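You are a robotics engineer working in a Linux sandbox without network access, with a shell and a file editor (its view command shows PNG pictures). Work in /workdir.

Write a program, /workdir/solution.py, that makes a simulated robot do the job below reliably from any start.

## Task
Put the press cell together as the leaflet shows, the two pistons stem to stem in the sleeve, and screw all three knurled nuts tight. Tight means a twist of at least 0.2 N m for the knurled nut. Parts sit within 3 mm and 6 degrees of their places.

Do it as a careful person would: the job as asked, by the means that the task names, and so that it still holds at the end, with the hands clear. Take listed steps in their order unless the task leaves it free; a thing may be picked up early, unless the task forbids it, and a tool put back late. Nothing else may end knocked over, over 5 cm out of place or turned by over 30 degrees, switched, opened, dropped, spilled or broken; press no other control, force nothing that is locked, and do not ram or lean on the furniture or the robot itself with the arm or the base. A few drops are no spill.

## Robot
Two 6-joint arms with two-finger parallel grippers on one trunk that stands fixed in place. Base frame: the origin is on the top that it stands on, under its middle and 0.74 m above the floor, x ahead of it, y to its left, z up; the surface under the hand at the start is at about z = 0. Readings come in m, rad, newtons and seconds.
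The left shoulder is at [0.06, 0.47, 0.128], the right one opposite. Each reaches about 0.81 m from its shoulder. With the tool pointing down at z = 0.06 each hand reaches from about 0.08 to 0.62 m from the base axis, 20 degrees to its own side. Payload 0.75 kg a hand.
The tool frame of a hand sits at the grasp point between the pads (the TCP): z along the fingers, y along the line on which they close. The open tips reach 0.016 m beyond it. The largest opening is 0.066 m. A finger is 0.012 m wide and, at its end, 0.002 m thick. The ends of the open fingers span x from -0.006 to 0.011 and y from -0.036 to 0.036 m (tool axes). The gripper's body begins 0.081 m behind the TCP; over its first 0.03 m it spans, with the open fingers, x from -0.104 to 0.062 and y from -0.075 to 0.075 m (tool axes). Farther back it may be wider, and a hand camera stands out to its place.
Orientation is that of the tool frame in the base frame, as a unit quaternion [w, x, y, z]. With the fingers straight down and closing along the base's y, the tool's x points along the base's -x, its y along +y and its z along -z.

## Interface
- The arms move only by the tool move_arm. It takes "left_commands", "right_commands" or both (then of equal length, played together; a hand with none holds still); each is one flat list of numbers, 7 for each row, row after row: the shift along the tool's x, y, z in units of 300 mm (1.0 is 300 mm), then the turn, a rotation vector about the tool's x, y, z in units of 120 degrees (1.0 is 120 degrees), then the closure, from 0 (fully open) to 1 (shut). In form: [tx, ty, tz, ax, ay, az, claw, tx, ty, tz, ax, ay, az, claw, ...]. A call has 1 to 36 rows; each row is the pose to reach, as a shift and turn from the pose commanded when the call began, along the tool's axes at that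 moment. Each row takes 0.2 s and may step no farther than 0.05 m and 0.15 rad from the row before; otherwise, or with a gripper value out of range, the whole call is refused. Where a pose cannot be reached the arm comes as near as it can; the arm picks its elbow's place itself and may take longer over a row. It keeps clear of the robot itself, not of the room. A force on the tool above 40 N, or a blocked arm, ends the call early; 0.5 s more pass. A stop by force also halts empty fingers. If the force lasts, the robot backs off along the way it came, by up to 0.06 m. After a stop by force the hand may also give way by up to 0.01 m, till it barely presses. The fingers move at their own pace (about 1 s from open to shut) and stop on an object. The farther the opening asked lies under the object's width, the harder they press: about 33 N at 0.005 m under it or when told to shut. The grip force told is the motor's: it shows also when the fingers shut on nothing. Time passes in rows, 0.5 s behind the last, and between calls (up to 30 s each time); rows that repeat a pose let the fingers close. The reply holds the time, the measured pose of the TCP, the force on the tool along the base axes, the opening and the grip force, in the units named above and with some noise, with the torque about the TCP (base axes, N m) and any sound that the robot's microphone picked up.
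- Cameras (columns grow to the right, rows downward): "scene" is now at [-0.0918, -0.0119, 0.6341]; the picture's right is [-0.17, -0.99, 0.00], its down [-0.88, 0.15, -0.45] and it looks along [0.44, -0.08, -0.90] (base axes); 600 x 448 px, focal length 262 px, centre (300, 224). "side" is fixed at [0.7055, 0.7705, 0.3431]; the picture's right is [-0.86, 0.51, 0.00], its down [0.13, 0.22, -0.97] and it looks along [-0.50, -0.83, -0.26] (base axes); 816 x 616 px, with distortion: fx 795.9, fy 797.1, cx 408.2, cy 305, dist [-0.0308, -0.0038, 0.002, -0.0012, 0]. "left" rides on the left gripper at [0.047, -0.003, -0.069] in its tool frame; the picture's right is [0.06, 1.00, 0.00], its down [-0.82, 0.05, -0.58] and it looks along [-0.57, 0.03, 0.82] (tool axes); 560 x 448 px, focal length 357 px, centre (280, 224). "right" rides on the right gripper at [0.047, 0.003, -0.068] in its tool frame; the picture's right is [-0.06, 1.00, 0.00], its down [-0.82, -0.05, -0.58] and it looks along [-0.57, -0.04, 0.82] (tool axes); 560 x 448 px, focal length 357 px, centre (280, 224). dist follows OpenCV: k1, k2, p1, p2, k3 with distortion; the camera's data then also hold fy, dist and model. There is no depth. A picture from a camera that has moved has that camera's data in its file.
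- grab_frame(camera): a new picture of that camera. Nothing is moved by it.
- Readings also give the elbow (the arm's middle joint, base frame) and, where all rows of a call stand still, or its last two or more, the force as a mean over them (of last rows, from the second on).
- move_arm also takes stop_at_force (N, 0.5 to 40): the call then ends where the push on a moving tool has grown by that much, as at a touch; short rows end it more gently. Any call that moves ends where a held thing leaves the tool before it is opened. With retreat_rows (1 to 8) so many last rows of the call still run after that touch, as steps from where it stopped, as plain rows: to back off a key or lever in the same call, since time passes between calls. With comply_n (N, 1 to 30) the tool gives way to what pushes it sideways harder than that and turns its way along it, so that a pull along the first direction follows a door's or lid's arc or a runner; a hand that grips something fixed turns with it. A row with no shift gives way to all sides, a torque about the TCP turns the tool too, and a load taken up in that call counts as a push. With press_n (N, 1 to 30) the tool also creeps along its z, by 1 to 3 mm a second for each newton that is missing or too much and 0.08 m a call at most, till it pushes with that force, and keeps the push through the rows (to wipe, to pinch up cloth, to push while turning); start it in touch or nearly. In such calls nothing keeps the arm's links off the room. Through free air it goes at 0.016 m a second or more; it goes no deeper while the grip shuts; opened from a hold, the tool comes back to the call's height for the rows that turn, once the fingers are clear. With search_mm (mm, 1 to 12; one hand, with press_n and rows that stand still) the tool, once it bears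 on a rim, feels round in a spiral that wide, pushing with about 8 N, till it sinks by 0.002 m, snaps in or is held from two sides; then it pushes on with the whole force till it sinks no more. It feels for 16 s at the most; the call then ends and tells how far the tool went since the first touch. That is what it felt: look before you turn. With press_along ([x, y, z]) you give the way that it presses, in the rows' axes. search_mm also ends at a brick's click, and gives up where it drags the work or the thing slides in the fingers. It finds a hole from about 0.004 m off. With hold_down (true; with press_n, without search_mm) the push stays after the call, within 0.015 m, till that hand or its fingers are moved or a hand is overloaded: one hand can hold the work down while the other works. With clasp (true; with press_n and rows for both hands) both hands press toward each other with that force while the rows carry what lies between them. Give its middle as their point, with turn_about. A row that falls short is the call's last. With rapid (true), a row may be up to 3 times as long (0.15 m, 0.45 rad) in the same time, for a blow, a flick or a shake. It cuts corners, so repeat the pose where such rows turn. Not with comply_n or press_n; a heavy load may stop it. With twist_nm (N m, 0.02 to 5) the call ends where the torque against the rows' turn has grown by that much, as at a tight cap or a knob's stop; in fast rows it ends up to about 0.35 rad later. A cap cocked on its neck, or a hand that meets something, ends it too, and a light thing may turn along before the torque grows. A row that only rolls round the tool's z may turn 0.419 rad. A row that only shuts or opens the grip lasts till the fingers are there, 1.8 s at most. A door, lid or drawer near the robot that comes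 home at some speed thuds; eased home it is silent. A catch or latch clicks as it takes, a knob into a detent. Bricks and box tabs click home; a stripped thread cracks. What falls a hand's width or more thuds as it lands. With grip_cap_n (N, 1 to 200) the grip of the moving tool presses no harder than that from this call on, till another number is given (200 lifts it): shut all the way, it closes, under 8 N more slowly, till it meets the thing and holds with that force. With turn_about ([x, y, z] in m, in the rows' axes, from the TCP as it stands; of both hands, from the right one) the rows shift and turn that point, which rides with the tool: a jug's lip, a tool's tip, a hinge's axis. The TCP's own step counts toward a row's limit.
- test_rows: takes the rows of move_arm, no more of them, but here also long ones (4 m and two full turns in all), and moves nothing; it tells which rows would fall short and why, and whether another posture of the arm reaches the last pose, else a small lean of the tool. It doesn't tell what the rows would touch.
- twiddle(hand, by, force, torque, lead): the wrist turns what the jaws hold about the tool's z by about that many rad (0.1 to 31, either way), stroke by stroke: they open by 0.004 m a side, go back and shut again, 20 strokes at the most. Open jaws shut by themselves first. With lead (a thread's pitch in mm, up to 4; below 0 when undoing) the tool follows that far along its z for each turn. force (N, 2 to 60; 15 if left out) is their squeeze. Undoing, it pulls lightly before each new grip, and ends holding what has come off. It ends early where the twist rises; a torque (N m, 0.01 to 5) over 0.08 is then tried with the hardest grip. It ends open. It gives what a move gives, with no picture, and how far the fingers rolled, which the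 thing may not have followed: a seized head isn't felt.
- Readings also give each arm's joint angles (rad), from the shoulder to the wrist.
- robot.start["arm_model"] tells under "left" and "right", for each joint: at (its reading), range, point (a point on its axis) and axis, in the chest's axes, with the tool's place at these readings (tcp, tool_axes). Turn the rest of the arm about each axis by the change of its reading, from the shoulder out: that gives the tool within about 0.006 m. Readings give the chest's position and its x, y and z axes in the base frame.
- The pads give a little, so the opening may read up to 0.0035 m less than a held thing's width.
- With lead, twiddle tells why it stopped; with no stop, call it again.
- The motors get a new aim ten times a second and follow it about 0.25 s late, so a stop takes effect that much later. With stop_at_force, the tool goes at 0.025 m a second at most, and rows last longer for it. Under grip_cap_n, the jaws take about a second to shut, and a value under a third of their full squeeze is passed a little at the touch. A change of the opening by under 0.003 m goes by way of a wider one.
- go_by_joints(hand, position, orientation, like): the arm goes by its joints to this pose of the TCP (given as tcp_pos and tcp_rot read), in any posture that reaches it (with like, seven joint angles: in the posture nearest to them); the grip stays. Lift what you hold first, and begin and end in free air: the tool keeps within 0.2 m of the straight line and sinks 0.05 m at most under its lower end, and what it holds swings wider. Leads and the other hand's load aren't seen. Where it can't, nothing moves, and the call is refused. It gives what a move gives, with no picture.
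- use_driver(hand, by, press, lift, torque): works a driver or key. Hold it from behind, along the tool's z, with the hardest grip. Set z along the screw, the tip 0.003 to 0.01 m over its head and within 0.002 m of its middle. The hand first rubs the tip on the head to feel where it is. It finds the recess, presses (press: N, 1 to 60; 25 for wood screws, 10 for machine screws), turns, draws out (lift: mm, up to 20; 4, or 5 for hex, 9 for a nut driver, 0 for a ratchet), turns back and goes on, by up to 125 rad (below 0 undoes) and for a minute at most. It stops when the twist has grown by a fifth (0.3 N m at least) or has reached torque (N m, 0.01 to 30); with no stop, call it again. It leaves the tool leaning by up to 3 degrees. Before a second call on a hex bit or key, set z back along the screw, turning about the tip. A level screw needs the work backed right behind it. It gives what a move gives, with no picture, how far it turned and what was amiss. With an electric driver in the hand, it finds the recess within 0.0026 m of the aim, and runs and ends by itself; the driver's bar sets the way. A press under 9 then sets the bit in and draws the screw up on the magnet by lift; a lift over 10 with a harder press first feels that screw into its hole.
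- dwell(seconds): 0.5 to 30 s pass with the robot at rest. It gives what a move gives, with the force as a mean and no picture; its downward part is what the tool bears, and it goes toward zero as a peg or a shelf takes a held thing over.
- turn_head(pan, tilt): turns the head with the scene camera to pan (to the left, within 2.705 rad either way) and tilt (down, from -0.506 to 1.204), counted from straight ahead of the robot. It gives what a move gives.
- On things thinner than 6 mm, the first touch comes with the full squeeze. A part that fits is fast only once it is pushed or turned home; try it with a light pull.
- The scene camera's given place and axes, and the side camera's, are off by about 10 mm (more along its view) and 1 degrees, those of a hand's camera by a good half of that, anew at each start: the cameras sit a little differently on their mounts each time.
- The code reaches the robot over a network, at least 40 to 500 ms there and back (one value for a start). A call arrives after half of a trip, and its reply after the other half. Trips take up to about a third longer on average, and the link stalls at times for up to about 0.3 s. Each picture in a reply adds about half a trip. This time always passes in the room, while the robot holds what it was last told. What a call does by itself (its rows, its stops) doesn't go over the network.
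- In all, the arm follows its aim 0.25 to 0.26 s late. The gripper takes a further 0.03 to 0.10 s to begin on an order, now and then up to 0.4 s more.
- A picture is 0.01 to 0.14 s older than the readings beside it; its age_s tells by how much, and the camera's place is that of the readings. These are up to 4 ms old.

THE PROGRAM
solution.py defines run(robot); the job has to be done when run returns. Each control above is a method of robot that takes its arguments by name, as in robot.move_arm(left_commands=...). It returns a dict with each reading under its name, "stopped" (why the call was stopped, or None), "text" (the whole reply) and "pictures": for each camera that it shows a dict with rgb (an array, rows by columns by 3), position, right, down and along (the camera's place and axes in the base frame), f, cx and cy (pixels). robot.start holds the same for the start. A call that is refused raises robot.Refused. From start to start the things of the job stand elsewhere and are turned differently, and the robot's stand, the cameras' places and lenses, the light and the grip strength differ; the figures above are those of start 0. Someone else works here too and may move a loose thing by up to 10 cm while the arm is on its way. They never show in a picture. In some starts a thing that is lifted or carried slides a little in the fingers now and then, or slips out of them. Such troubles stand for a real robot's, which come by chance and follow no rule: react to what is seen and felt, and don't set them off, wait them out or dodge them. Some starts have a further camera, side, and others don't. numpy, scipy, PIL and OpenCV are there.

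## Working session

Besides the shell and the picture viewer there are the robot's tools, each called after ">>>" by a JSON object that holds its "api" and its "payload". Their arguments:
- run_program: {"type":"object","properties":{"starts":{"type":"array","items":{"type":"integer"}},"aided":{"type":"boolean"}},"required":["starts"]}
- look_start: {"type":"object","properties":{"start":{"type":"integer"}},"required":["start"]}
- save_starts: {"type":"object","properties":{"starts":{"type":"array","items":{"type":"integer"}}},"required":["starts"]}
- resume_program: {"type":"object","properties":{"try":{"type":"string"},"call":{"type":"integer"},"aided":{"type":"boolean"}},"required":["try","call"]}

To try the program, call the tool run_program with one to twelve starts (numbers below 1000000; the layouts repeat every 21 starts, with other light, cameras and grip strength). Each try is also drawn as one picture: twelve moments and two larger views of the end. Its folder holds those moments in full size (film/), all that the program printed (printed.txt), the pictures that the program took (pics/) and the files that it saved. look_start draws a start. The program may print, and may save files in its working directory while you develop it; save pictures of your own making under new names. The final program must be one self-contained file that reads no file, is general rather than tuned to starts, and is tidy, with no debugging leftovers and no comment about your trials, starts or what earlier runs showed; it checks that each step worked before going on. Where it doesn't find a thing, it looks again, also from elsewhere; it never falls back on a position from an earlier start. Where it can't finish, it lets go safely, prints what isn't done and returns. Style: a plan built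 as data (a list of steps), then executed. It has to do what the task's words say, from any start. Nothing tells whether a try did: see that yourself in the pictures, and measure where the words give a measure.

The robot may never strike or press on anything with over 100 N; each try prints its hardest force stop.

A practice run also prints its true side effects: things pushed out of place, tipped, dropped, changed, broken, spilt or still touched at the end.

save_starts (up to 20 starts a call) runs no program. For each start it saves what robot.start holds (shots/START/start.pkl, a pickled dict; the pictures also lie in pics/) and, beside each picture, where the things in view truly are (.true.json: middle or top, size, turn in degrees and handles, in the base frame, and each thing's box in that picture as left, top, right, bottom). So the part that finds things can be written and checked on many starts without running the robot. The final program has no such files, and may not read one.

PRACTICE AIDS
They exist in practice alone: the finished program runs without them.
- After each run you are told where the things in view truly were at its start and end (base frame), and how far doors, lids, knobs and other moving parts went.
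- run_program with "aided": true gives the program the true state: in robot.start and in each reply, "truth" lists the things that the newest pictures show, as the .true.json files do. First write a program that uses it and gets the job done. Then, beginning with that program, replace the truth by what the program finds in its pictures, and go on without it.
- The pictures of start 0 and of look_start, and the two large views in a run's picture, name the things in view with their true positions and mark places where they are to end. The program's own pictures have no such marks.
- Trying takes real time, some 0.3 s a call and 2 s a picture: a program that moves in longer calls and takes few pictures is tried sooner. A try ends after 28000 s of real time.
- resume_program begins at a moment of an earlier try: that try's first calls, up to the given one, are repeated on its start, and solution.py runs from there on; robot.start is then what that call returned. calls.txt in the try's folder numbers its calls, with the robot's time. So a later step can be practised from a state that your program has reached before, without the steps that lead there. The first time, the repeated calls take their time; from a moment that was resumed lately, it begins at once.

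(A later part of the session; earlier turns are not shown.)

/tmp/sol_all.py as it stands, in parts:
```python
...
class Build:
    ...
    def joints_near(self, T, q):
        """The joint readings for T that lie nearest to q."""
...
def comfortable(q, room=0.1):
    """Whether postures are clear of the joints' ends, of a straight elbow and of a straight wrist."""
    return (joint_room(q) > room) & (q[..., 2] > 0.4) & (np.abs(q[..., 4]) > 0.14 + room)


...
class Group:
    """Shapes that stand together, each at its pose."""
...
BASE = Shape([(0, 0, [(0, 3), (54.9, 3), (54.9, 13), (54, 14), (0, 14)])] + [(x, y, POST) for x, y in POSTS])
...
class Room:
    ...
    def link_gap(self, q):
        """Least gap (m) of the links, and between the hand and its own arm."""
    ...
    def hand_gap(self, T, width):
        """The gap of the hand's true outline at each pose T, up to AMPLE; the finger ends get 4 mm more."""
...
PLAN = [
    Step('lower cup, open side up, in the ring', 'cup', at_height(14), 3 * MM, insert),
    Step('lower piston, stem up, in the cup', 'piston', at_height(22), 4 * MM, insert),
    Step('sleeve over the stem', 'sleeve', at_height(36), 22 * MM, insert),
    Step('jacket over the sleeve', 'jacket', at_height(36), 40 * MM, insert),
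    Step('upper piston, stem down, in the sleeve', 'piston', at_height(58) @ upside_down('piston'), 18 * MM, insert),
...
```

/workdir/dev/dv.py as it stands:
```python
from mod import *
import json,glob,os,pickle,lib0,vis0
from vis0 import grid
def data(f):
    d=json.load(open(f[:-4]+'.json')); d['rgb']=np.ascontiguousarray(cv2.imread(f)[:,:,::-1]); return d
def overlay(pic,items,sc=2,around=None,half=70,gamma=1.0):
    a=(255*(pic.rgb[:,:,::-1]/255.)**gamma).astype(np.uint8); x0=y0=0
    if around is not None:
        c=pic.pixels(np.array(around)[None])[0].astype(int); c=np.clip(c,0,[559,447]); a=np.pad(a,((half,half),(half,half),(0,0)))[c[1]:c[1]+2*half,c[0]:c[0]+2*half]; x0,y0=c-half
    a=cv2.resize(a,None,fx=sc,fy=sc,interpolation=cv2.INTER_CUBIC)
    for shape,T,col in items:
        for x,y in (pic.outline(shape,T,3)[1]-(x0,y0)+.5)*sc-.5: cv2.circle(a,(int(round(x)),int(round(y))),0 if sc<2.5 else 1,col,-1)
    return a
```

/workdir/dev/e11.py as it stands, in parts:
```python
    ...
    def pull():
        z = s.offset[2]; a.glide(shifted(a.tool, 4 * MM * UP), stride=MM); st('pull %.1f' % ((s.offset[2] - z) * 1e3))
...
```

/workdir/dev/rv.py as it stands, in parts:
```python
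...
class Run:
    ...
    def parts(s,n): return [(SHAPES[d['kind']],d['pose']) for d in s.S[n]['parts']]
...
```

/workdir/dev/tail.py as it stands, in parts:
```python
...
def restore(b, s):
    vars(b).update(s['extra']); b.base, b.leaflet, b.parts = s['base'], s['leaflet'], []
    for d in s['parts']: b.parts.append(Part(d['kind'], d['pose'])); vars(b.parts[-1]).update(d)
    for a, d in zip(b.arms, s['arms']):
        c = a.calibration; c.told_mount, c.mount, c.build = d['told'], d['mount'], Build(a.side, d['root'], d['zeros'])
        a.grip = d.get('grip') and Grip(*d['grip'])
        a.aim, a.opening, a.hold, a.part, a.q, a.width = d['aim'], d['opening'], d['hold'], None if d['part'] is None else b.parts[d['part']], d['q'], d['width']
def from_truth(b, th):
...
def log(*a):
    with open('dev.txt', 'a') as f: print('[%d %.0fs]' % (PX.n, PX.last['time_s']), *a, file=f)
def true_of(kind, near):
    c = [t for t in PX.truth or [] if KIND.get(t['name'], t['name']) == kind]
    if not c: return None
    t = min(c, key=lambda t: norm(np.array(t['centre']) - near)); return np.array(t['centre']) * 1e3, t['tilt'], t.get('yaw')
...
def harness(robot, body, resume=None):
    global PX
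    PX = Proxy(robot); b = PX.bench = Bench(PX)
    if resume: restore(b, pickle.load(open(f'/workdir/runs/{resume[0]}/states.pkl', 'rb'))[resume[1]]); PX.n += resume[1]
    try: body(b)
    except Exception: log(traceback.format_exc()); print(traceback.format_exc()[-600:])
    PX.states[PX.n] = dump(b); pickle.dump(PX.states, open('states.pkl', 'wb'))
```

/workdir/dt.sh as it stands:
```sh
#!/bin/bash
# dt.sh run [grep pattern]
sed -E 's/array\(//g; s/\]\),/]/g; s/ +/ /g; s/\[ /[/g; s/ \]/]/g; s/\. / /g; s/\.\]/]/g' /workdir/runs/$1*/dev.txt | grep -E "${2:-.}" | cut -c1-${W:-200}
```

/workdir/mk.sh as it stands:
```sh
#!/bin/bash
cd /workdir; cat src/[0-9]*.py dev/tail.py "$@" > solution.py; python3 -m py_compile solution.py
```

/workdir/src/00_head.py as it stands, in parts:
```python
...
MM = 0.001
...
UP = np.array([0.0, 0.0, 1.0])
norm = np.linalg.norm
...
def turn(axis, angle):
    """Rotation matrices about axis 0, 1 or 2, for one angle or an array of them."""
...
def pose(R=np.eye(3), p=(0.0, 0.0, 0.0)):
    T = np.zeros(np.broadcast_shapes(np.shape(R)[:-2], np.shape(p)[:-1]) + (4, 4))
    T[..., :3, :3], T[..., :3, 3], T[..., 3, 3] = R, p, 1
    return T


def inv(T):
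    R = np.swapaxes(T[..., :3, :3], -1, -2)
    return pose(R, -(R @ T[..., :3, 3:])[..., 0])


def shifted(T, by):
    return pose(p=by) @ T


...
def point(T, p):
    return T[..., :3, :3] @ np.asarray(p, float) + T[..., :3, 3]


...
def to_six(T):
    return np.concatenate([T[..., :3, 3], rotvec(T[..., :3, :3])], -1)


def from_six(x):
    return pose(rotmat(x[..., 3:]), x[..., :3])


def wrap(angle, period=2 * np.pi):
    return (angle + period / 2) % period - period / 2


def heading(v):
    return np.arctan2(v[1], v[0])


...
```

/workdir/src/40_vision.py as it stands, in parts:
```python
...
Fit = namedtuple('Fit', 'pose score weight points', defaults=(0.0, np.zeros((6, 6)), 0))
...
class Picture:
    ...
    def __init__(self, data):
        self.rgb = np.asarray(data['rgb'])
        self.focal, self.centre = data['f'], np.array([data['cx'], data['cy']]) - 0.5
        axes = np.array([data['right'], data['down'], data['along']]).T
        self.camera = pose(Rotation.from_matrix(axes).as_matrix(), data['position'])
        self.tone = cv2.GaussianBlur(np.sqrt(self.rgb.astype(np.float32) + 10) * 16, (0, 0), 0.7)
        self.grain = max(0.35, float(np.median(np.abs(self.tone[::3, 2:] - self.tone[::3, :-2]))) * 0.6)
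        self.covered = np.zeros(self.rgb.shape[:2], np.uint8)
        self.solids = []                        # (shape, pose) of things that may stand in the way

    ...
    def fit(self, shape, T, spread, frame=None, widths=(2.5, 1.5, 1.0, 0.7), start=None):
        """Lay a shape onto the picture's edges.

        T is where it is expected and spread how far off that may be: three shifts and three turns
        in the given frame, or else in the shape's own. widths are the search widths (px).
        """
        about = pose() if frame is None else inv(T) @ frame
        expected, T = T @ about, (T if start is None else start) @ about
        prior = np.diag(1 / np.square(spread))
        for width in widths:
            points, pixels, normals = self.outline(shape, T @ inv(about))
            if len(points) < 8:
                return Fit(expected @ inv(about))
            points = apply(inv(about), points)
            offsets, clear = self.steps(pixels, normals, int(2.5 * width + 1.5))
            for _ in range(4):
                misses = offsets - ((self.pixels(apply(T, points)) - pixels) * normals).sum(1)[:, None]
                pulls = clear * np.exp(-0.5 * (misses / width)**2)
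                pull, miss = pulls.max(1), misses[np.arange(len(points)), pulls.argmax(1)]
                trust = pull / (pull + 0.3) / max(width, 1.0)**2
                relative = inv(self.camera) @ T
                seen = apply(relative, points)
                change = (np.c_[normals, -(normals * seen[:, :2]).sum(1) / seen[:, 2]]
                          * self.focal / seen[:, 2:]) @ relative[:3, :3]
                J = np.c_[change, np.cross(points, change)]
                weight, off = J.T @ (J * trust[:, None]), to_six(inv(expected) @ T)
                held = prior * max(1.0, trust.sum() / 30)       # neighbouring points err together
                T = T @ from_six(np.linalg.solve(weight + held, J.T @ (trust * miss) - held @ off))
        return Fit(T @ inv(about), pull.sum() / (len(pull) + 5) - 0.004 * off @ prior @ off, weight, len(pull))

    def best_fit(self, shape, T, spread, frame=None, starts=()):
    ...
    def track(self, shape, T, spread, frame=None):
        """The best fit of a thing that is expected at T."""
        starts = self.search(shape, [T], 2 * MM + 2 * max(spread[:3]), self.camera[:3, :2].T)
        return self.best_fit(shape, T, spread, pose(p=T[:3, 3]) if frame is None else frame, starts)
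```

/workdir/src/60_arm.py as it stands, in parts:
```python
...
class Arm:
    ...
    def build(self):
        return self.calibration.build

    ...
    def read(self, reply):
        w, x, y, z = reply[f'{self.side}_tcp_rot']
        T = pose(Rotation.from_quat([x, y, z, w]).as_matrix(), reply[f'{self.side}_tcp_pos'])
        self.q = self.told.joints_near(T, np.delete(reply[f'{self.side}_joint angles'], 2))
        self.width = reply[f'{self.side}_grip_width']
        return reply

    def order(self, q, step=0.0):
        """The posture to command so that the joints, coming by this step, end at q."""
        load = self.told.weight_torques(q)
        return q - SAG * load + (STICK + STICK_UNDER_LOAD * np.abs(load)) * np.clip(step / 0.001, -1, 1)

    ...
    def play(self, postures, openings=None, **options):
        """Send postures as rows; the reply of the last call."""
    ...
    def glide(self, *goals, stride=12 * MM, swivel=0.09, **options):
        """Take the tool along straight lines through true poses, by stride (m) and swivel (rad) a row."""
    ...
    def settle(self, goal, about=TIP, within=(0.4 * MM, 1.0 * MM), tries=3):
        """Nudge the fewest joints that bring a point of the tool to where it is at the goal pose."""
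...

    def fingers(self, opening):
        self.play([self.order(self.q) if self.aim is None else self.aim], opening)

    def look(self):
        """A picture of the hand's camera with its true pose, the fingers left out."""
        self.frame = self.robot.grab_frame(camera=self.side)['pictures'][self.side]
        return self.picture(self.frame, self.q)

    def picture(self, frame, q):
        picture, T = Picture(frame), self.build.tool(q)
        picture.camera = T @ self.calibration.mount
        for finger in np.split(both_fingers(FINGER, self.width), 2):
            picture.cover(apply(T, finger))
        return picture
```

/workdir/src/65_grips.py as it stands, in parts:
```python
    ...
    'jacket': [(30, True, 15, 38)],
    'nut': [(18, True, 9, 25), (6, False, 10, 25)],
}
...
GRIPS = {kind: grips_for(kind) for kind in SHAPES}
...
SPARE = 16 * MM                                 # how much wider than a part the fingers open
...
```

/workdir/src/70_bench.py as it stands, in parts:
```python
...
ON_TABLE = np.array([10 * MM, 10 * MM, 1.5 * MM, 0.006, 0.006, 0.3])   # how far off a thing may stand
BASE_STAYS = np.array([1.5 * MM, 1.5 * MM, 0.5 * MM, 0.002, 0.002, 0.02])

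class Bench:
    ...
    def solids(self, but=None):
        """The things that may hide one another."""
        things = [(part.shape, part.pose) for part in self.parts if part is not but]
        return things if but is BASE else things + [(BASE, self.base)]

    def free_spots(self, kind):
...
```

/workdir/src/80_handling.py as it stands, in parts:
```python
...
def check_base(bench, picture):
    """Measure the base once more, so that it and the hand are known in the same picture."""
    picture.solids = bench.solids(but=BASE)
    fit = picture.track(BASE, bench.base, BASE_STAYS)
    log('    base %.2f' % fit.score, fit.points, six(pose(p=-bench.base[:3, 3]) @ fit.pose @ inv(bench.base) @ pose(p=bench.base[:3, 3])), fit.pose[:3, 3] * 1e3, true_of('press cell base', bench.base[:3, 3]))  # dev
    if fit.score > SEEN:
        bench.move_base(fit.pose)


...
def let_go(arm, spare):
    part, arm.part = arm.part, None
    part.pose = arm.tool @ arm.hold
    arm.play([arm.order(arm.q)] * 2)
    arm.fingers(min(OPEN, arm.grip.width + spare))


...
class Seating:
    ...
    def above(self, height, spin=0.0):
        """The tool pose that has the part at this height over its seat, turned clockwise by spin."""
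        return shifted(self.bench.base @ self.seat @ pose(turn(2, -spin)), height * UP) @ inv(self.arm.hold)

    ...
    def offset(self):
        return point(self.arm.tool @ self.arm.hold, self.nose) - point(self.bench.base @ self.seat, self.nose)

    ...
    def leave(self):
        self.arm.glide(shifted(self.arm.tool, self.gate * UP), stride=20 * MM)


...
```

```bash
cd /workdir/dev && timeout 100 python3 -c "
from rv import *
r=Run('019')
for n in (255,259,268,302,313,321,330,340): print(n, np.linalg.det(r.S[n]['base']), [round(np.linalg.det(d['pose']),4) for d in r.S[n]['parts']], np.linalg.det(r.S[n]['arms'][1]['root']))
"
```

```text
255 1.0000000190382792 [np.float64(1.0), np.float64(1.0), np.float64(1.0), np.float64(1.0), np.float64(1.0), np.float64(1.0), np.float64(1.0), np.float64(1.0), np.float64(1.0), np.float64(1.0)] 0.9999999999999997
259 1.0000023036344023 [np.float64(1.0), np.float64(1.0), np.float64(1.0), np.float64(1.0), np.float64(1.0), np.float64(1.0), np.float64(1.0), np.float64(1.0), np.float64(1.0), np.float64(1.0)] 0.9999999999999997
268 1.000025340270299 [np.float64(1.0), np.float64(1.0), np.float64(1.0), np.float64(1.0), np.float64(1.0), np.float64(1.0), np.float64(1.0), np.float64(1.0), np.float64(1.0), np.float64(1.0)] 0.9999999999999997
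302 1.0001773953773776 [np.float64(1.0002), np.float64(1.0002), np.float64(1.0002), np.float64(1.0002), np.float64(1.0002), np.float64(1.0002), np.float64(1.0002), np.float64(1.0), np.float64(1.0), np.float64(1.0)] 0.9999999999999997
313 1.0019530808741834 [np.float64(1.0024), np.float64(1.0024), np.float64(1.0024), np.float64(1.0024), np.float64(1.0024), np.float64(1.0024), np.float64(1.0024), np.float64(1.0002), np.float64(1.0), np.float64(1.0)] 0.9999999999999997
321 1.0137519324047253 [np.float64(1.0181), np.float64(1.0181), np.float64(1.0181), np.float64(1.0181), np.float64(1.0181), np.float64(1.0181), np.float64(1.0181), np.float64(1.002), np.float64(1.0), np.float64(1.0)] 0.9999999999999997
330 1.0418257448543335 [np.float64(1.0753), np.float64(1.0753), np.float64(1.0753), np.float64(1.0753), np.float64(1.0753), np.float64(1.0753), np.float64(1.0753), np.float64(1.0138), np.float64(1.0), np.float64(1.0)] 0.9999999999999997
340 1.0418257448543335 [np.float64(1.0753), np.float64(1.0753), np.float64(1.0753), np.float64(1.0753), np.float64(1.0753), np.float64(1.0753), np.float64(1.0753), np.float64(1.0418), np.float64(1.0), np.float64(1.0)] 0.9999999999999997
```

```bash
cd /workdir && python3 - <<'EOF'
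p='src/40_vision.py'; s=open(p).read()
s=s.replace('''        return Fit(T @ inv(about), pull.sum() / (len(pull) + 5) - 0.004 * off @ prior @ off, weight, len(pull))
''','''        score = pull.sum() / (len(pull) + 5) - 0.004 * off @ prior @ off
        return Fit(rigid(T @ inv(about)), score, weight, len(pull))
''')
s=s.replace('''        axes = np.array([data['right'], data['down'], data['along']]).T
        self.camera = pose(Rotation.from_matrix(axes).as_matrix(), data['position'])
''','''        self.camera = rigid(pose(np.array([data['right'], data['down'], data['along']]).T, data['position']))
''')
open(p,'w').write(s)
p='src/00_head.py'; s=open(p).read()
s=s.replace('''def wrap(angle''','''def rigid(T):
    """A pose freed of rounding errors."""
    return from_six(to_six(T))


def wrap(angle''')
open(p,'w').write(s)
p='src/80_handling.py'; s=open(p).read()
s=s.replace('''    picture.solids = bench.solids(but=BASE)
    fit = picture.track(BASE, bench.base, BASE_STAYS)
''','''    picture.solids = [(part.shape, part.pose) for part in bench.parts if not part.seated]
    fit = picture.track(bench.cell(), bench.base, BASE_STAYS)
''')
open(p,'w').write(s)
p='src/70_bench.py'; s=open(p).read()
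s=s.replace('''        things = [(part.shape, part.pose) for part in self.parts if part is not but]
        return things if but is BASE else things + [(BASE, self.base)]
''','''        return [(part.shape, part.pose) for part in self.parts if part is not but] + [(BASE, self.base)]

    def cell(self):
        """The base with what is seated on it."""
        return Group([(BASE, pose())] + [(part.shape, inv(self.base) @ part.pose)
                                         for part in self.parts if part.seated])
''')
s=s.replace("BASE_STAYS = np.array([1.5 * MM, 1.5 * MM, 0.5 * MM, 0.002, 0.002, 0.02])","BASE_STAYS = np.array([2.5 * MM, 2.5 * MM, 0.5 * MM, 0.002, 0.002, 0.04])")
open(p,'w').write(s)
p='src/65_grips.py'; s=open(p).read()
s=s.replace("'nut': [(18, True, 9, 25),","'nut': [(18, True, 12, 25),")
open(p,'w').write(s)
p='dev/tail.py'; s=open(p).read()
s=s.replace("b.base, b.leaflet, b.parts = s['base'], s['leaflet'], []","b.base, b.leaflet, b.parts = rigid(s['base']), s['leaflet'], []")
s=s.replace("vars(b.parts[-1]).update(d)","vars(b.parts[-1]).update(d, pose=rigid(d['pose']))")
s=s.replace("d['aim'], d['opening'], d['hold'], None","d['aim'], d['opening'], None if d['hold'] is None else rigid(d['hold']), None")
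open(p,'w').write(s)
EOF
cat > src/85_screw.py <<'EOF'


# ---------------------------------------------------------------- screwing a nut on

LEAD = 1.25 * MM / (2 * np.pi)                  # how far a nut sinks for each rad
THREAD = 7.8 * MM                               # how far over its seat a nut takes the thread
SNUG, TIGHT = 0.12, 0.3                         # N m: a nut has met the plate; a nut is done


class Screwing(Seating):
    """A nut that is turned down its stud, stroke by stroke."""

    height = THREAD

    def span(self, height):
        """How far the hand can turn back, and on, about the stud."""
        room, ends = self.bench.room(self.arm), []
        for sign in (-1, 1):
            spins, q = sign * np.arange(0, 6, 0.1), [self.arm.q]
            T = self.above(height, spins)
            for tool in T:
                q.append(self.arm.build.joints_near(tool, q[-1]))
            q = np.array(q[1:])
            free = (comfortable(q, 0.06) & (np.abs(q[:, 5]) < 2.9) & (room.link_gap(q) > 8 * MM)
                    & (room.hand_gap(T, self.arm.grip.width + SPARE / 2) > 3 * MM))
            ends.append(spins[max(0, np.argmin(np.append(free, False)) - 1)])
        return ends

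    def spin(self, angle, start, end, swivel, **options):
        """Turn about the stud, going from one height to another."""
        shares = np.linspace(0, 1, int(abs(angle) / swivel) + 2)[1:]
        goals = [self.above(start + (end - start) * share, angle * share) for share in shares]
        reply = self.arm.glide(*goals, stride=0.1, swivel=0.44, rapid=swivel > 0.13, **options)
        turned = inv(self.bench.base @ self.seat) @ self.arm.tool @ self.arm.hold
        self.seat = self.seat @ pose(turn(2, heading(turned[:3, 0])))
        return reply

    def stroke(self, angle, swivel, **options):
        """Turn the nut on with a light push; the twist felt at the end, or inf if a twist ended it."""
        height = self.offset[2] - 2 * MM
        reply = self.spin(angle, height, height - LEAD * angle, swivel, **options)
        self.height = max(0.0, self.height - LEAD * angle)
        return np.inf if reply['stopped'] else -self.arm.tool[:3, 2] @ reply[f'{self.arm.side}_moment']

    def regrip(self, most=2 * np.pi):
        """Open, turn back, and close on the middle of the nut."""
        arm = self.arm
        arm.ease()
        arm.fingers(arm.grip.width + 10 * MM)
        arm.hold = arm.grip.hold
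        self.spin(0.0, self.height, self.height, 0.35)
        self.spin(max(-most, self.span(self.height)[0]), self.height, self.height, 0.35)
        self.part.pose = shifted(self.bench.base @ self.seat, self.height * UP)
        check_base(self.bench, arm.look())
        arm.settle(self.above(self.height), point(arm.hold, self.nose), (0.4 * MM, 1.2 * MM))
        arm.fingers(0.0)
EOF
python3 - <<'EOF'
p='/workdir/src/60_arm.py'; s=open(p).read()
s=s.replace('''    def fingers(self, opening):''','''    def ease(self):
        """Stop pushing against what the hand touches."""
        self.play([self.order(self.q)] * 2)

    def fingers(self, opening):''')
open(p,'w').write(s)
p='/workdir/src/80_handling.py'; s=open(p).read()
s=s.replace("    arm.play([arm.order(arm.q)] * 2)\n","    arm.ease()\n")
open(p,'w').write(s)
p='/workdir/src/85_screw.py'; s=open(p).read()
s=s.replace('''        turned = inv(self.bench.base @ self.seat) @ self.arm.tool @ self.arm.hold
        self.seat = self.seat @ pose(turn(2, heading(turned[:3, 0])))
        return reply
''','''        self.reckon()
        return reply

    def reckon(self):
        """Count turns from where the hand is now."""
        turned = inv(self.bench.base @ self.seat) @ self.arm.tool @ self.arm.hold
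        self.seat = self.seat @ pose(turn(2, heading(turned[:3, 0])))
''')
s=s.replace("        self.spin(0.0, self.height, self.height, 0.35)\n","        self.reckon()\n")
open(p,'w').write(s)
EOF
cat > dev/e13.py <<'EOF'
def body(b):
    a = b.arms[1]; stp = PLAN[7]
    for p in b.parts:
        if p.seated: p.pose = min((b.base @ s.seat for s in PLAN if s.kind == p.kind), key=lambda T: norm(T[:3, 3] - p.pose[:3, 3]))
    s = Screwing.__new__(Screwing); s.bench, s.arm, s.entry, s.part, s.gate, s.seat, s.nose = b, a, stp.entry, a.part, 0.026, stp.seat, np.zeros(3); s.height = 0.9 * MM; a.grip = GRIPS['nut'][0]
    def st(t):
        r = PX.last; a.look(); log(t, 'q5 %.3f' % (a.q[5]), s.offset * 1e3, r['right_wrist_force'], r['right_moment'], 'w %.1f' % (a.width * 1e3), r['right_gripper_force'], r.get('heard'), true_of('nut', a.tool[:3, 3]), true_of('press cell base', a.tool[:3, 3]))
    s.regrip(); st('grip'); s.regrip(); st('grip')
    t = s.stroke(s.span(0)[1], 0.12, twist_nm=SNUG); st('stroke %.2f' % t)
    for k in range(3):
        s.regrip(1.0); st('grip')
        for j in range(7):
            t = s.stroke(0.05, 0.06); st('tight %.2f' % t)
    let_go(a, SPARE / 2); st('open'); s.leave(); st('left')
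def run(robot): harness(robot, body, ('019_start3', 354))
EOF
./mk.sh dev/e13.py
```

```text
(no output)
```

>>> {"api": "resume_program", "payload": {"try": "019_start3", "call": 354, "aided": true}}

```text
start 3: the program ran to its end; ended at 815 s after 93 calls; force stops 0; side effects: none; picture: runs/021_start3/film.png
truly, at the start (base frame, m): press cell base middle [0.269, -0.036, 0.062], turned -57.0 degrees; insulating cup middle [0.231, 0.08, 0.006], turned 35.0 degrees; cell piston middle [0.074, -0.061, 0.018], turned 171.0 degrees; pellet sleeve middle [0.132, 0.107, 0.02], turned -4.0 degrees; steel jacket middle [0.112, 0.269, 0.015], turned -6.0 degrees; cell piston middle [0.436, -0.277, 0.018], turned -89.0 degrees; insulating cup middle [0.346, -0.136, 0.006], turned -53.0 degrees; three-armed top plate middle [0.18, -0.255, 0.006], turned -47.0 degrees; knurled nut middle [0.284, -0.342, 0.009], turned 114.0 degrees; knurled nut middle [0.464, -0.089, 0.009], turned -31.0 degrees; knurled nut middle [0.251, -0.178, 0.009], turned -164.0 degrees; leaflet middle [0.503, 0.101, 0.133], turned -48.0 degrees
truly, at the end (base frame, m): press cell base middle [0.273, -0.036, 0.062], turned -59.0 degrees; insulating cup middle [0.272, -0.036, 0.02], turned 85.0 degrees; cell piston middle [0.272, -0.037, 0.04], turned 180.0 degrees; pellet sleeve middle [0.273, -0.037, 0.056], turned -141.0 degrees; steel jacket middle [0.273, -0.037, 0.051], turned -140.0 degrees; cell piston middle [0.272, -0.037, 0.076], turned -85.0 degrees; insulating cup middle [0.273, -0.037, 0.096], turned -65.0 degrees; three-armed top plate middle [0.282, -0.031, 0.108], turned -59.0 degrees; knurled nut middle [0.311, -0.014, 0.123], turned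 -122.0 degrees; knurled nut middle [0.464, -0.089, 0.009], turned -31.0 degrees; knurled nut middle [0.251, -0.178, 0.009], turned -164.0 degrees; leaflet middle [0.503, 0.101, 0.133], turned -48.0 degrees
```

```bash
cd /workdir; W=230 ./dt.sh 021
```

```text
[360 702s] base 0.63 623 [3 2.2 0.3 0 0 -0.3] [270.7 -37 -0.3] ([273., -36., 62] 0, -59.0)
[365 710s] grip q5 -2.845 [-0.9 -0.4 1] [-6.2, -11.1, -3.4] [0.35, -0.16, -0.02] w 24.0 29.8 None ([310., -13., 124] 0, 143.0) ([273., -36., 62] 0, -59.0)
[369 714s] base 0.61 647 [0 -0.1 0.2 0 0 -0.2] [270.7 -37.1 -0.1] ([273., -36., 62] 0, -59.0)
[371 717s] grip q5 -2.849 [-0.6 0.1 2.1] [-0.1, -0.3, -1.1] [0.18, 0.0, -0.01] w 24.0 30.1 None ([310., -13., 124] 0, 143.0) ([273., -36., 62] 0, -59.0)
[373 731s] move_arm STOPPED stopped in row 4 (right hand): the torque grew by the amount asked; the commanded pose is now the measured one
[374 731s] stroke inf q5 1.825 [1 -0.1 2] [-3.0, -4.2, -0.1] [0.03, 0.18, -0.2] w 23.8 29.9 None ([310., -14., 123] 0, -119.0) ([273., -36., 62] 0, -59.0)
[379 737s] base 0.76 265 [0.8 1.3 0.6 0 -0 -0.2] [271.5 -35.8 0.5] ([273., -36., 62] 0, -59.0)
[382 741s] grip q5 0.821 [0.2 -0.2 -0.5] [-3.7, -6.8, -2.0] [0.26, -0.18, -0.01] w 24.3 30.3 None ([311., -14., 123] 0, -119.0) ([273., -36., 62] 0, -59.0)
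[384 744s] tight -0.03 q5 0.872 [0.4 -0.2 -0.6] [4.4, 7.7, 4.2] [-0.16, 0.19, -0.03] w 24.3 30.2 None ([311., -14., 123] 0, -119.0) ([273., -36., 62] 0, -59.0)
[386 746s] tight 0.07 q5 0.912 [0.5 -0.3 -0.6] [2.2, 5.0, 1.9] [-0.18, 0.11, 0.07] w 24.0 29.7 None ([311., -14., 123] 0, -119.0) ([273., -36., 62] 0, -59.0)
[388 748s] tight 0.05 q5 0.957 [0.8 -0.5 -0.8] [0.1, -1.1, 0.0] [0.1, -0.27, 0.05] w 24.0 30.1 None ([311., -14., 123] 0, -119.0) ([273., -36., 62] 0, -59.0)
[390 750s] tight 0.11 q5 1.001 [0.8 -0.4 -1.1] [-2.0, -5.6, 0.4] [0.31, -0.27, 0.11] w 24.0 29.5 None ([311., -14., 123] 0, -119.0) ([273., -36., 62] 0, -59.0)
[392 752s] tight 0.11 q5 1.041 [0.7 -0.6 -1.1] [1.6, 1.7, 0.2] [-0.11, 0.06, 0.11] w 23.8 30.3 None ([311., -14., 123] 0, -119.0) ([273., -36., 62] 0, -59.0)
[394 754s] tight 0.08 q5 1.083 [0.7 -0.5 -1.3] [0.3, -0.1, -0.2] [0.16, -0.1, 0.08] w 24.0 29.7 None ([311., -14., 123] 0, -119.0) ([273., -36., 62] 0, -59.0)
[396 756s] tight 0.13 q5 1.123 [0.8 -0.6 -1.3] [-2.7, -4.9, 0.5] [0.21, -0.09, 0.13] w 24.0 30.8 None ([311., -13., 123] 0, -119.0) ([273., -36., 62] 0, -59.0)
[400 761s] base 0.75 257 [-0.8 -0.3 0.5 0 -0 -0.3] [270.7 -36.1 1] ([273., -36., 62] 0, -59.0)
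[405 768s] grip q5 0.127 [0.6 0.2 1.7] [-1.8, -3.5, 0.4] [0.09, 0.03, -0.03] w 24.0 29.7 None ([311., -13., 123] 0, -119.0) ([273., -36., 62] 0, -59.0)
[407 770s] tight 0.09 q5 0.168 [0.7 0.4 1.7] [-0.1, -4.1, -0.3] [0.12, 0.13, 0.09] w 24.0 30.1 None ([311., -13., 123] 0, -119.0) ([273., -36., 62] 0, -59.0)
[409 773s] tight 0.08 q5 0.209 [0.6 0.4 1.6] [7.3, 14.2, 9.4] [-0.45, 0.07, 0.08] w 24.0 29.7 None ([311., -13., 123] 0, -120.0) ([273., -36., 62] 0, -59.0)
[411 775s] tight 0.11 q5 0.249 [0.7 0.4 1.6] [6.5, 9.9, 5.4] [-0.25, 0.2, 0.11] w 24.0 30.2 None ([311., -13., 123] 0, -120.0) ([273., -36., 62] 0, -59.0)
[413 777s] tight 0.10 q5 0.288 [0.5 0.2 1.5] [-4.7, -10.1, -1.6] [0.2, -0.12, 0.1] w 23.8 30.0 None ([311., -13., 123] 0, -120.0) ([273., -36., 62] 0, -59.0)
[415 779s] tight 0.21 q5 0.326 [0.6 0.2 1.5] [3.8, 5.0, 1.5] [-0.04, 0.24, 0.21] w 24.0 30.1 None ([311., -13., 123] 0, -120.0) ([273., -36., 62] 0, -59.0)
[417 781s] tight 0.21 q5 0.362 [0.8 0.3 1.5] [3.9, 5.9, 1.1] [-0.1, 0.16, 0.21] w 24.0 30.0 None ([311., -13., 123] 0, -121.0) ([273., -36., 62] 0, -59.0)
[419 783s] tight 0.13 q5 0.407 [0.6 0.2 1.4] [4.1, 5.9, 1.7] [-0.09, 0.15, 0.13] w 24.0 30.2 None ([311., -13., 123] 0, -121.0) ([273., -36., 62] 0, -59.0)
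[423 788s] base 0.64 605 [-0.1 -0 -0.5 -0 0.1 0.2] [270.7 -36.1 0.5] ([273., -36., 62] 0, -59.0)
[428 795s] grip q5 -0.597 [0.3 0.5 -0.3] [-1.6, -3.0, -0.8] [0.09, 0.0, -0.02] w 24.0 29.8 None ([311., -14., 123] 0, -121.0) ([273., -36., 62] 0, -59.0)
[430 797s] tight 0.06 q5 -0.557 [0.3 0.6 -0.4] [3.4, 6.1, 1.4] [-0.12, 0.1, 0.06] w 24.0 29.5 None ([311., -13., 123] 0, -121.0) ([273., -36., 62] 0, -59.0)
[432 799s] tight 0.17 q5 -0.520 [0.5 0.7 -0.5] [-1.5, -3.0, 1.1] [0.19, -0.36, 0.17] w 24.0 29.7 None ([311., -13., 123] 0, -121.0) ([273., -36., 62] 0, -59.0)
[434 801s] tight 0.10 q5 -0.479 [0.4 0.6 -0.7] [4.9, 7.7, 0.8] [-0.22, 0.24, 0.1] w 23.8 30.1 None ([311., -13., 123] 0, -121.0) ([273., -36., 62] 0, -59.0)
[436 803s] tight 0.18 q5 -0.442 [0.6 0.8 -0.7] [-0.5, -1.2, 0.7] [0.1, -0.27, 0.18] w 24.0 29.7 None ([311., -14., 123] 0, -122.0) ([273., -36., 62] 0, -59.0)
[438 805s] tight 0.12 q5 -0.402 [0.5 0.4 -1] [8.2, 12.3, 5.1] [-0.23, 0.35, 0.12] w 24.0 29.8 None ([311., -14., 123] 0, -122.0) ([273., -36., 62] 0, -59.0)
[440 808s] tight 0.06 q5 -0.360 [0.5 0.2 -1.1] [-3.7, -7.5, -1.9] [0.28, -0.4, 0.06] w 24.0 29.8 None ([311., -14., 123] 0, -122.0) ([273., -36., 62] 0, -59.0)
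[442 810s] tight 0.13 q5 -0.315 [0.5 0.1 -1.1] [0.8, -1.7, -0.1] [-0.02, 0.19, 0.13] w 24.0 30.0 None ([311., -14., 123] 0, -122.0) ([273., -36., 62] 0, -59.0)
[445 812s] open q5 -0.314 [0.5 0.1 -0.9] [-3.9, -6.7, -3.1] [0.24, -0.08, 0.03] w 33.0 0.1 None ([311., -14., 123] 0, -122.0) ([273., -36., 62] 0, -59.0)
[447 815s] left q5 -0.314 [0.7 0.3 27.2] [5.7, 10.6, 5.2] [-0.3, 0.18, 0.0] w 33.0 0.0 None ([311., -14., 123] 0, -122.0) ([273., -36., 62] 0, -59.0)
```

```bash
cd /workdir && cat > dev/e14.py <<'EOF'
def body(b):
    a = b.arms[1]; stp = PLAN[7]
    for p in b.parts:
        if p.seated: p.pose = min((b.base @ s.seat for s in PLAN if s.kind == p.kind), key=lambda T: norm(T[:3, 3] - p.pose[:3, 3]))
    s = Screwing.__new__(Screwing); s.bench, s.arm, s.entry, s.part, s.gate, s.seat, s.nose = b, a, stp.entry, a.part, 0.026, stp.seat, np.zeros(3); s.height = 0.9 * MM; a.grip = GRIPS['nut'][0]
    def st(t):
        r = PX.last; a.look(); log(t, 'q5 %.3f' % (a.q[5]), s.offset * 1e3, r['right_wrist_force'], r['right_moment'], 'w %.1f' % (a.width * 1e3), r['right_gripper_force'], r.get('heard'), true_of('nut', a.tool[:3, 3]), true_of('press cell base', a.tool[:3, 3]), '%.0f' % (time.time() - t0))
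    t0 = time.time()
    s.regrip(); st('grip')
    t = s.stroke(4.0, 0.3); st('stroke %.2f' % t)
    def steps(n, d):
        q = a.q.copy(); out = []
        for j in range(n):
            q[5] += d; r = a.play([a.order(q)]); out.append('%.2f/%.0f/%.1f' % (r['right_moment'][2], (q[5] - a.q[5]) * 1e3, a.width * 1e3))
        log(*out); st('steps')
    steps(6, 0.1); steps(3, 0.05); steps(3, 0.05); steps(12, 0.1)
    for tq in (0.2, 0.25, 0.3, 0.35, 0.42):
        s.regrip(1.0); st('grip'); t = s.stroke(1.0, 0.1, twist_nm=tq); st('twist %.2f %.2f' % (tq, t))
    s.regrip(1.5); st('grip'); t = s.stroke(1.5, 0.35); st('fast %.2f' % t)
    steps(3, -0.03); steps(3, -0.03); steps(3, -0.03); steps(3, -0.05); steps(3, -0.05)
    let_go(a, SPARE / 2); s.leave()
def run(robot): harness(robot, body, ('019_start3', 354))
EOF
./mk.sh dev/e14.py
```

```text
(no output)
```

>>> {"api": "resume_program", "payload": {"try": "019_start3", "call": 354, "aided": true}}

```text
start 3: the program ran to its end; ended at 754 s after 50 calls; force stops 0; side effects: ssc nut0 is still touched; picture: runs/022_start3/film.png
truly, at the start (base frame, m): press cell base middle [0.269, -0.036, 0.062], turned -57.0 degrees; insulating cup middle [0.231, 0.08, 0.006], turned 35.0 degrees; cell piston middle [0.074, -0.061, 0.018], turned 171.0 degrees; pellet sleeve middle [0.132, 0.107, 0.02], turned -4.0 degrees; steel jacket middle [0.112, 0.269, 0.015], turned -6.0 degrees; cell piston middle [0.436, -0.277, 0.018], turned -89.0 degrees; insulating cup middle [0.346, -0.136, 0.006], turned -53.0 degrees; three-armed top plate middle [0.18, -0.255, 0.006], turned -47.0 degrees; knurled nut middle [0.284, -0.342, 0.009], turned 114.0 degrees; knurled nut middle [0.464, -0.089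, 0.009], turned -31.0 degrees; knurled nut middle [0.251, -0.178, 0.009], turned -164.0 degrees; leaflet middle [0.503, 0.101, 0.133], turned -48.0 degrees
truly, at the end (base frame, m): press cell base middle [0.27, -0.041, 0.062], turned -67.0 degrees; insulating cup middle [0.27, -0.041, 0.02], turned 77.0 degrees; cell piston middle [0.27, -0.041, 0.04], turned 172.0 degrees; pellet sleeve middle [0.27, -0.042, 0.056], turned -148.0 degrees; steel jacket middle [0.27, -0.042, 0.051], turned -148.0 degrees; cell piston middle [0.27, -0.042, 0.076], turned -92.0 degrees; insulating cup middle [0.27, -0.042, 0.096], turned -73.0 degrees; three-armed top plate middle [0.279, -0.037, 0.108], turned -67.0 degrees; knurled nut middle [0.311, -0.023, 0.123], turned -132.0 degrees; knurled nut middle [0.464, -0.089, 0.009], turned -31.0 degrees; knurled nut middle [0.251, -0.178, 0.009], turned -164.0 degrees; leaflet middle [0.503, 0.101, 0.133], turned -48.0 degrees
rip(1.0); st('grip'); t = s.stroke(1.0, 0.1, twist_nm=tq); st('twist %.2f %.2f' % (tq, t))
                                   ~~~~~~~~^^^^^^^^^^^^^^^^^^^^^^^
  File "solution.py", line 1443, in stroke
    reply = self.spin(angle, height, height - LEAD * angle, swivel, **options)
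  File "solution.py", line 1431, in spin
    reply = self.arm.glide(*goals, stride=0.1, swivel=0.44, rapid=swivel > 0.13, **options)
  File "solution.py", line 872, in glide
    raise Trouble(f'the {self.side} arm cannot follow a straight line here')
<run_path>.Trouble: the right arm cannot follow a straight line here
```

```bash
cd /workdir; W=230 ./dt.sh 022
```

```text
[360 702s] base 0.62 617 [3 2.1 0.3 0 0 -0.3] [270.6 -37 -0.3] ([273., -36., 62] 0, -59.0)
[365 710s] grip q5 -2.846 [-0.4 -0.1 1.8] [-2.4, -3.9, 0.8] [0.16, -0.08, 0.01] w 24.0 29.7 None ([310., -13., 124] 0, 143.0) ([273., -36., 62] 0, -59.0) 18
[367 714s] stroke 0.05 q5 1.150 [1 0.2 1.6] [-0.9, -2.6, 0.1] [0.09, -0.05, 0.05] w 24.0 30.1 None ([310., -14., 124] 0, -85.0) ([272., -36., 63] 0, -59.0) 34
[373 721s] 0.08/11/24.0 0.07/7/24.0 0.10/12/24.0 0.16/12/24.0 0.18/15/24.0 0.24/23/24.0
[374 721s] steps q5 1.726 [1.4 0.1 1.1] [2.6, 5.8, 0.5] [-0.31, 0.15, 0.24] w 24.0 29.9 None ([310., -13., 123] 0, -116.0) ([273., -36., 62] 0, -59.0) 53
[377 724s] 0.26/17/24.0 0.31/27/24.0 0.28/26/24.0
[378 724s] steps q5 1.850 [1.3 0 1.2] [1.4, 3.5, 1.0] [-0.06, -0.04, 0.28] w 24.0 29.8 None ([310., -13., 123] 0, -119.0) ([273., -36., 62] 0, -59.0) 63
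[381 728s] 0.24/18/24.0 0.20/18/24.0 0.21/16/24.0
[382 728s] steps q5 1.984 [1.3 -0.2 1.4] [-3.7, -6.4, 0.1] [0.26, -0.07, 0.21] w 24.0 30.3 None ([311., -13., 123] 0, -120.0) ([273., -36., 62] 0, -59.0) 73
[394 741s] 0.17/15/24.0 0.26/20/24.0 0.30/26/24.0 0.27/20/24.3 0.24/19/23.8 0.17/21/23.8 0.26/22/23.5 0.34/26/23.2 0.14/10/22.5 0.41/34/22.0 0.41/52/22.0 0.26/145/22.0
[395 741s] steps q5 3.039 [6.3 -3.8 2.2] [0.5, -4.8, -0.6] [0.07, -0.12, 0.26] w 22.0 29.4 None ([313., -25., 123] 0, -135.0) ([271., -41., 63] 0, -70.0) 112
[399 746s] base 0.34 693 [-1.3 -4.9 0.1 0 0 -0.3] [269.4 -41.8 -0.2] ([270., -41., 62] 0, -67.0)
[404 754s] grip q5 2.692 [1.7 -1.3 2.9] [-3.8, -5.9, -1.1] [0.19, -0.12, 0.0] w 21.5 29.8 None ([311., -23., 123] 0, -132.0) ([270., -41., 62] 0, -67.0) 132
[404 754s] Traceback (most recent call last):
 File "solution.py", line 1534, in harness
 try: body(b)
 ~~~~^^^
 File "solution.py", line 1554, in body
 s.regrip(1.0); st('grip'); t = s.stroke(1.0, 0.1, twist_nm=tq); st('twist %.2f %.2f' % (tq, t))
 ~~~~~~~~^^^^^^^^^^^^^^^^^^^^^^^
 File "solution.py", line 1443, in stroke
 reply = self.spin(angle, height, height - LEAD * angle, swivel, **options)
 File "solution.py", line 1431, in spin
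 reply = self.arm.glide(*goals, stride=0.1, swivel=0.44, rapid=swivel > 0.13, **options)
 File "solution.py", line 872, in glide
 raise Trouble(f'the {self.side} arm cannot follow a straight line here')
<run_path>.Trouble: the right arm cannot follow a straight line here
```

```bash
cd /workdir && python3 - <<'EOF'
s=open('dev/e14.py').read()
a=s.index("    steps(6, 0.1)"); b=s.index("    let_go(a")
s=s[:a]+'''    t = s.stroke(1.2, 0.12, twist_nm=SNUG); st('snug %.2f' % t)
    for sw in (0.3, 0.3, 0.1, 0.03):
        s.regrip(0.9); t = s.stroke(0.58, sw); st('swivel %.2f %.2f' % (sw, t))
    for tq in (0.22, 0.26, 0.3):
        s.regrip(0.6); t = s.stroke(0.65, 0.06, twist_nm=tq); st('twist %.2f %.2f' % (tq, t))
    s.regrip(0.0)
    steps(3, -0.04); steps(3, -0.04); steps(3, -0.05)
'''+s[b:]
open('dev/e15.py','w').write(s)
EOF
./mk.sh dev/e15.py
```

```text
(no output)
```

>>> {"api": "resume_program", "payload": {"try": "019_start3", "call": 354, "aided": true}}

```text
start 3: the program ran to its end; ended at 845 s after 101 calls; force stops 0; side effects: none; picture: runs/023_start3/film.png
truly, at the start (base frame, m): press cell base middle [0.269, -0.036, 0.062], turned -57.0 degrees; insulating cup middle [0.231, 0.08, 0.006], turned 35.0 degrees; cell piston middle [0.074, -0.061, 0.018], turned 171.0 degrees; pellet sleeve middle [0.132, 0.107, 0.02], turned -4.0 degrees; steel jacket middle [0.112, 0.269, 0.015], turned -6.0 degrees; cell piston middle [0.436, -0.277, 0.018], turned -89.0 degrees; insulating cup middle [0.346, -0.136, 0.006], turned -53.0 degrees; three-armed top plate middle [0.18, -0.255, 0.006], turned -47.0 degrees; knurled nut middle [0.284, -0.342, 0.009], turned 114.0 degrees; knurled nut middle [0.464, -0.089, 0.009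], turned -31.0 degrees; knurled nut middle [0.251, -0.178, 0.009], turned -164.0 degrees; leaflet middle [0.503, 0.101, 0.133], turned -48.0 degrees
truly, at the end (base frame, m): press cell base middle [0.266, -0.019, 0.062], turned -81.0 degrees; insulating cup middle [0.266, -0.019, 0.02], turned 63.0 degrees; cell piston middle [0.265, -0.02, 0.04], turned 158.0 degrees; pellet sleeve middle [0.265, -0.02, 0.056], turned -163.0 degrees; steel jacket middle [0.265, -0.02, 0.051], turned -162.0 degrees; cell piston middle [0.265, -0.02, 0.076], turned -107.0 degrees; insulating cup middle [0.265, -0.02, 0.096], turned -87.0 degrees; three-armed top plate middle [0.276, -0.018, 0.108], turned -81.0 degrees; knurled nut middle [0.31, -0.013, 0.123], turned -145.0 degrees; knurled nut middle [0.464, -0.089, 0.009], turned -31.0 degrees; knurled nut middle [0.251, -0.178, 0.009], turned -164.0 degrees; leaflet middle [0.503, 0.101, 0.133], turned -48.0 degrees
```

```bash
cd /workdir; W=230 ./dt.sh 023; top -bn1 | head -12
```

```text
[360 702s] base 0.62 635 [2.9 2.1 0.3 0 0 -0.3] [270.6 -37 -0.3] ([273., -36., 62] 0, -59.0)
[365 710s] grip q5 -2.847 [-0.3 0.2 2.1] [-2.4, -3.8, 1.0] [0.15, -0.12, 0.02] w 24.0 29.6 None ([310., -13., 124] 0, 143.0) ([273., -36., 62] 0, -59.0) 21
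[367 714s] stroke 0.05 q5 1.148 [0.8 -0.1 2.2] [-8.3, -15.1, -3.9] [0.37, -0.22, 0.05] w 24.0 29.9 None ([309., -14., 124] 1, -85.0) ([272., -36., 63] 1, -59.0) 36
[368 717s] move_arm STOPPED stopped in row 8 (right hand): the torque grew by the amount asked; the commanded pose is now the measured one
[369 717s] snug inf q5 1.841 [1.5 -0.3 1.2] [-0.7, -2.7, -0.3] [0.02, 0.1, -0.14] w 24.0 30.2 None ([310., -13., 123] 0, -120.0) ([273., -36., 62] 0, -59.0) 46
[374 723s] base 0.76 304 [0.8 1.3 0.6 0 -0 -0.2] [271.4 -35.7 0.3] ([273., -36., 62] 0, -59.0)
[379 731s] swivel 0.30 0.30 q5 1.503 [-0.9 -0 -0.3] [-4.8, -9.7, -1.4] [0.36, -0.04, 0.3] w 24.0 30.1 None ([311., -13., 123] 0, -124.0) ([272., -34., 62] 0, -62.0) 71
[383 736s] base 0.73 194 [-0.9 1.8 0.5 -0 -0 -2.7] [270.5 -33.9 0.8] ([272., -34., 62] 0, -62.0)
[387 743s] swivel 0.30 0.23 q5 1.224 [1.3 -0.7 0.8] [0.1, -1.5, 0.1] [0.12, 0.02, 0.23] w 24.0 30.1 None ([311., -13., 123] 0, -124.0) ([272., -34., 62] 0, -62.0) 93
[391 747s] base 0.74 208 [-0 -0.4 0.4 0 0 0.4] [270.5 -34.4 1.2] ([272., -34., 62] 0, -62.0)
[395 755s] swivel 0.10 0.26 q5 0.884 [-1.4 -0.1 -0.3] [-2.4, -3.7, 0.3] [0.32, -0.11, 0.26] w 24.0 29.6 None ([310., -13., 123] 0, -134.0) ([269., -28., 62] 0, -70.0) 116
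[399 760s] base 0.32 293 [-4.5 2.7 -0.1 -0 -0 -0.8] [266 -31.6 1.1] ([269., -28., 62] 0, -70.0)
[403 769s] swivel 0.03 0.11 q5 0.553 [-4.5 0.4 0.3] [-0.9, 3.7, 4.8] [-0.62, 0.1, 0.11] w 23.8 29.7 None ([310., -11., 123] 1, -145.0) ([266., -18., 63] 1, -81.0) 145
[407 774s] base 0.31 317 [-6.1 2.3 0.1 0 -0 0.6] [264.4 -32 1.3] ([266., -19., 62] 0, -81.0)
[412 785s] move_arm STOPPED stopped in row 7 (right hand): the torque grew by the amount asked; the commanded pose is now the measured one
[413 785s] twist 0.22 inf q5 0.254 [-1.9 0.3 1.8] [-4.7, -6.1, 0.2] [0.28, -0.03, -0.12] w 24.0 29.8 None ([309., -12., 123] 0, -146.0) ([266., -19., 62] 0, -81.0) 173
[418 790s] base 0.31 457 [-1.6 1.6 0.2 -0 -0.1 -0.1] [268.9 -32.7 1.4] ([266., -19., 62] 0, -81.0)
[424 803s] twist 0.26 0.20 q5 0.289 [-1.7 0.2 0.9] [-4.2, -7.6, 0.0] [0.33, -0.1, 0.2] w 24.0 30.3 None ([309., -12., 123] 0, -146.0) ([266., -19., 62] 0, -81.0) 207
[428 808s] base 0.29 433 [-2.7 0.4 0.1 -0 -0 -0.8] [267.7 -34 1.4] ([266., -19., 62] 0, -81.0)
[434 822s] twist 0.30 0.28 q5 0.321 [-2 0 0] [-6.6, -12.7, -2.2] [0.32, -0.15, 0.28] w 24.0 29.9 None ([309., -12., 123] 0, -147.0) ([266., -19., 62] 0, -81.0) 243
[438 826s] base 0.19 223 [-4 5.2 -0.1 -0 0 0] [266.5 -29.2 1.1] ([266., -19., 62] 0, -81.0)
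[443 834s] -0.09/-13/24.0 -0.15/-16/24.0 -0.20/-14/24.0
[444 834s] steps q5 0.215 [-0.9 0.8 1] [-6.4, -10.5, -2.5] [0.2, -0.23, -0.2] w 24.0 29.9 None ([310., -13., 123] 0, -147.0) ([266., -19., 62] 0, -81.0) 267
[447 837s] -0.25/-21/24.0 -0.27/-23/24.0 -0.26/-18/24.0
[448 837s] steps q5 0.113 [-0.9 1 1.1] [-1.6, -0.6, -0.2] [0.02, -0.21, -0.26] w 24.0 30.0 None ([310., -13., 123] 0, -146.0) ([266., -19., 62] 0, -81.0) 277
[451 841s] -0.27/-16/24.0 -0.20/-14/24.0 -0.16/-16/24.0
[452 841s] steps q5 -0.021 [-0.9 1 1.2] [-1.2, -1.6, 0.5] [0.11, -0.14, -0.16] w 24.0 30.8 None ([310., -13., 123] 0, -146.0) ([266., -19., 62] 0, -81.0) 286
top - 02:47:29 up  2:33,  0 users,  load average: 0.04, 0.02, 0.00
Tasks: 79 total, 2 running, 77 sleep, 0 d-sleep, 0 stopped, 0 zombie
%Cpu(s):  0.0 us,  0.0 sy,  0.0 ni, 97.6 id,  2.4 wa,  0.0 hi,  0.0 si,  0.0 st 
MiB Mem :   3984.7 total,   3664.1 free,    342.1 used,    199.6 buff/cache     
MiB Swap:      0.0 total,      0.0 free,      0.0 used.   3642.6 avail Mem 

  PID USER      PR  NI    VIRT    RES    SHR S  %CPU  %MEM     TIME+ COMMAND
    1 root      10 -10   66416  13884   9900 S   0.0   0.3   0:24.63 process_a+
    2 root      20   0       0      0      0 S   0.0   0.0   0:00.00 kthreadd
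    3 root      20   0       0      0      0 S   0.0   0.0   0:00.00 pool_work+
    4 root       0 -20       0      0      0 I   0.0   0.0   0:00.00 kworker/R+
    5 root       0 -20       0      0      0 I   0.0   0.0   0:00.00 kworker/R+
```

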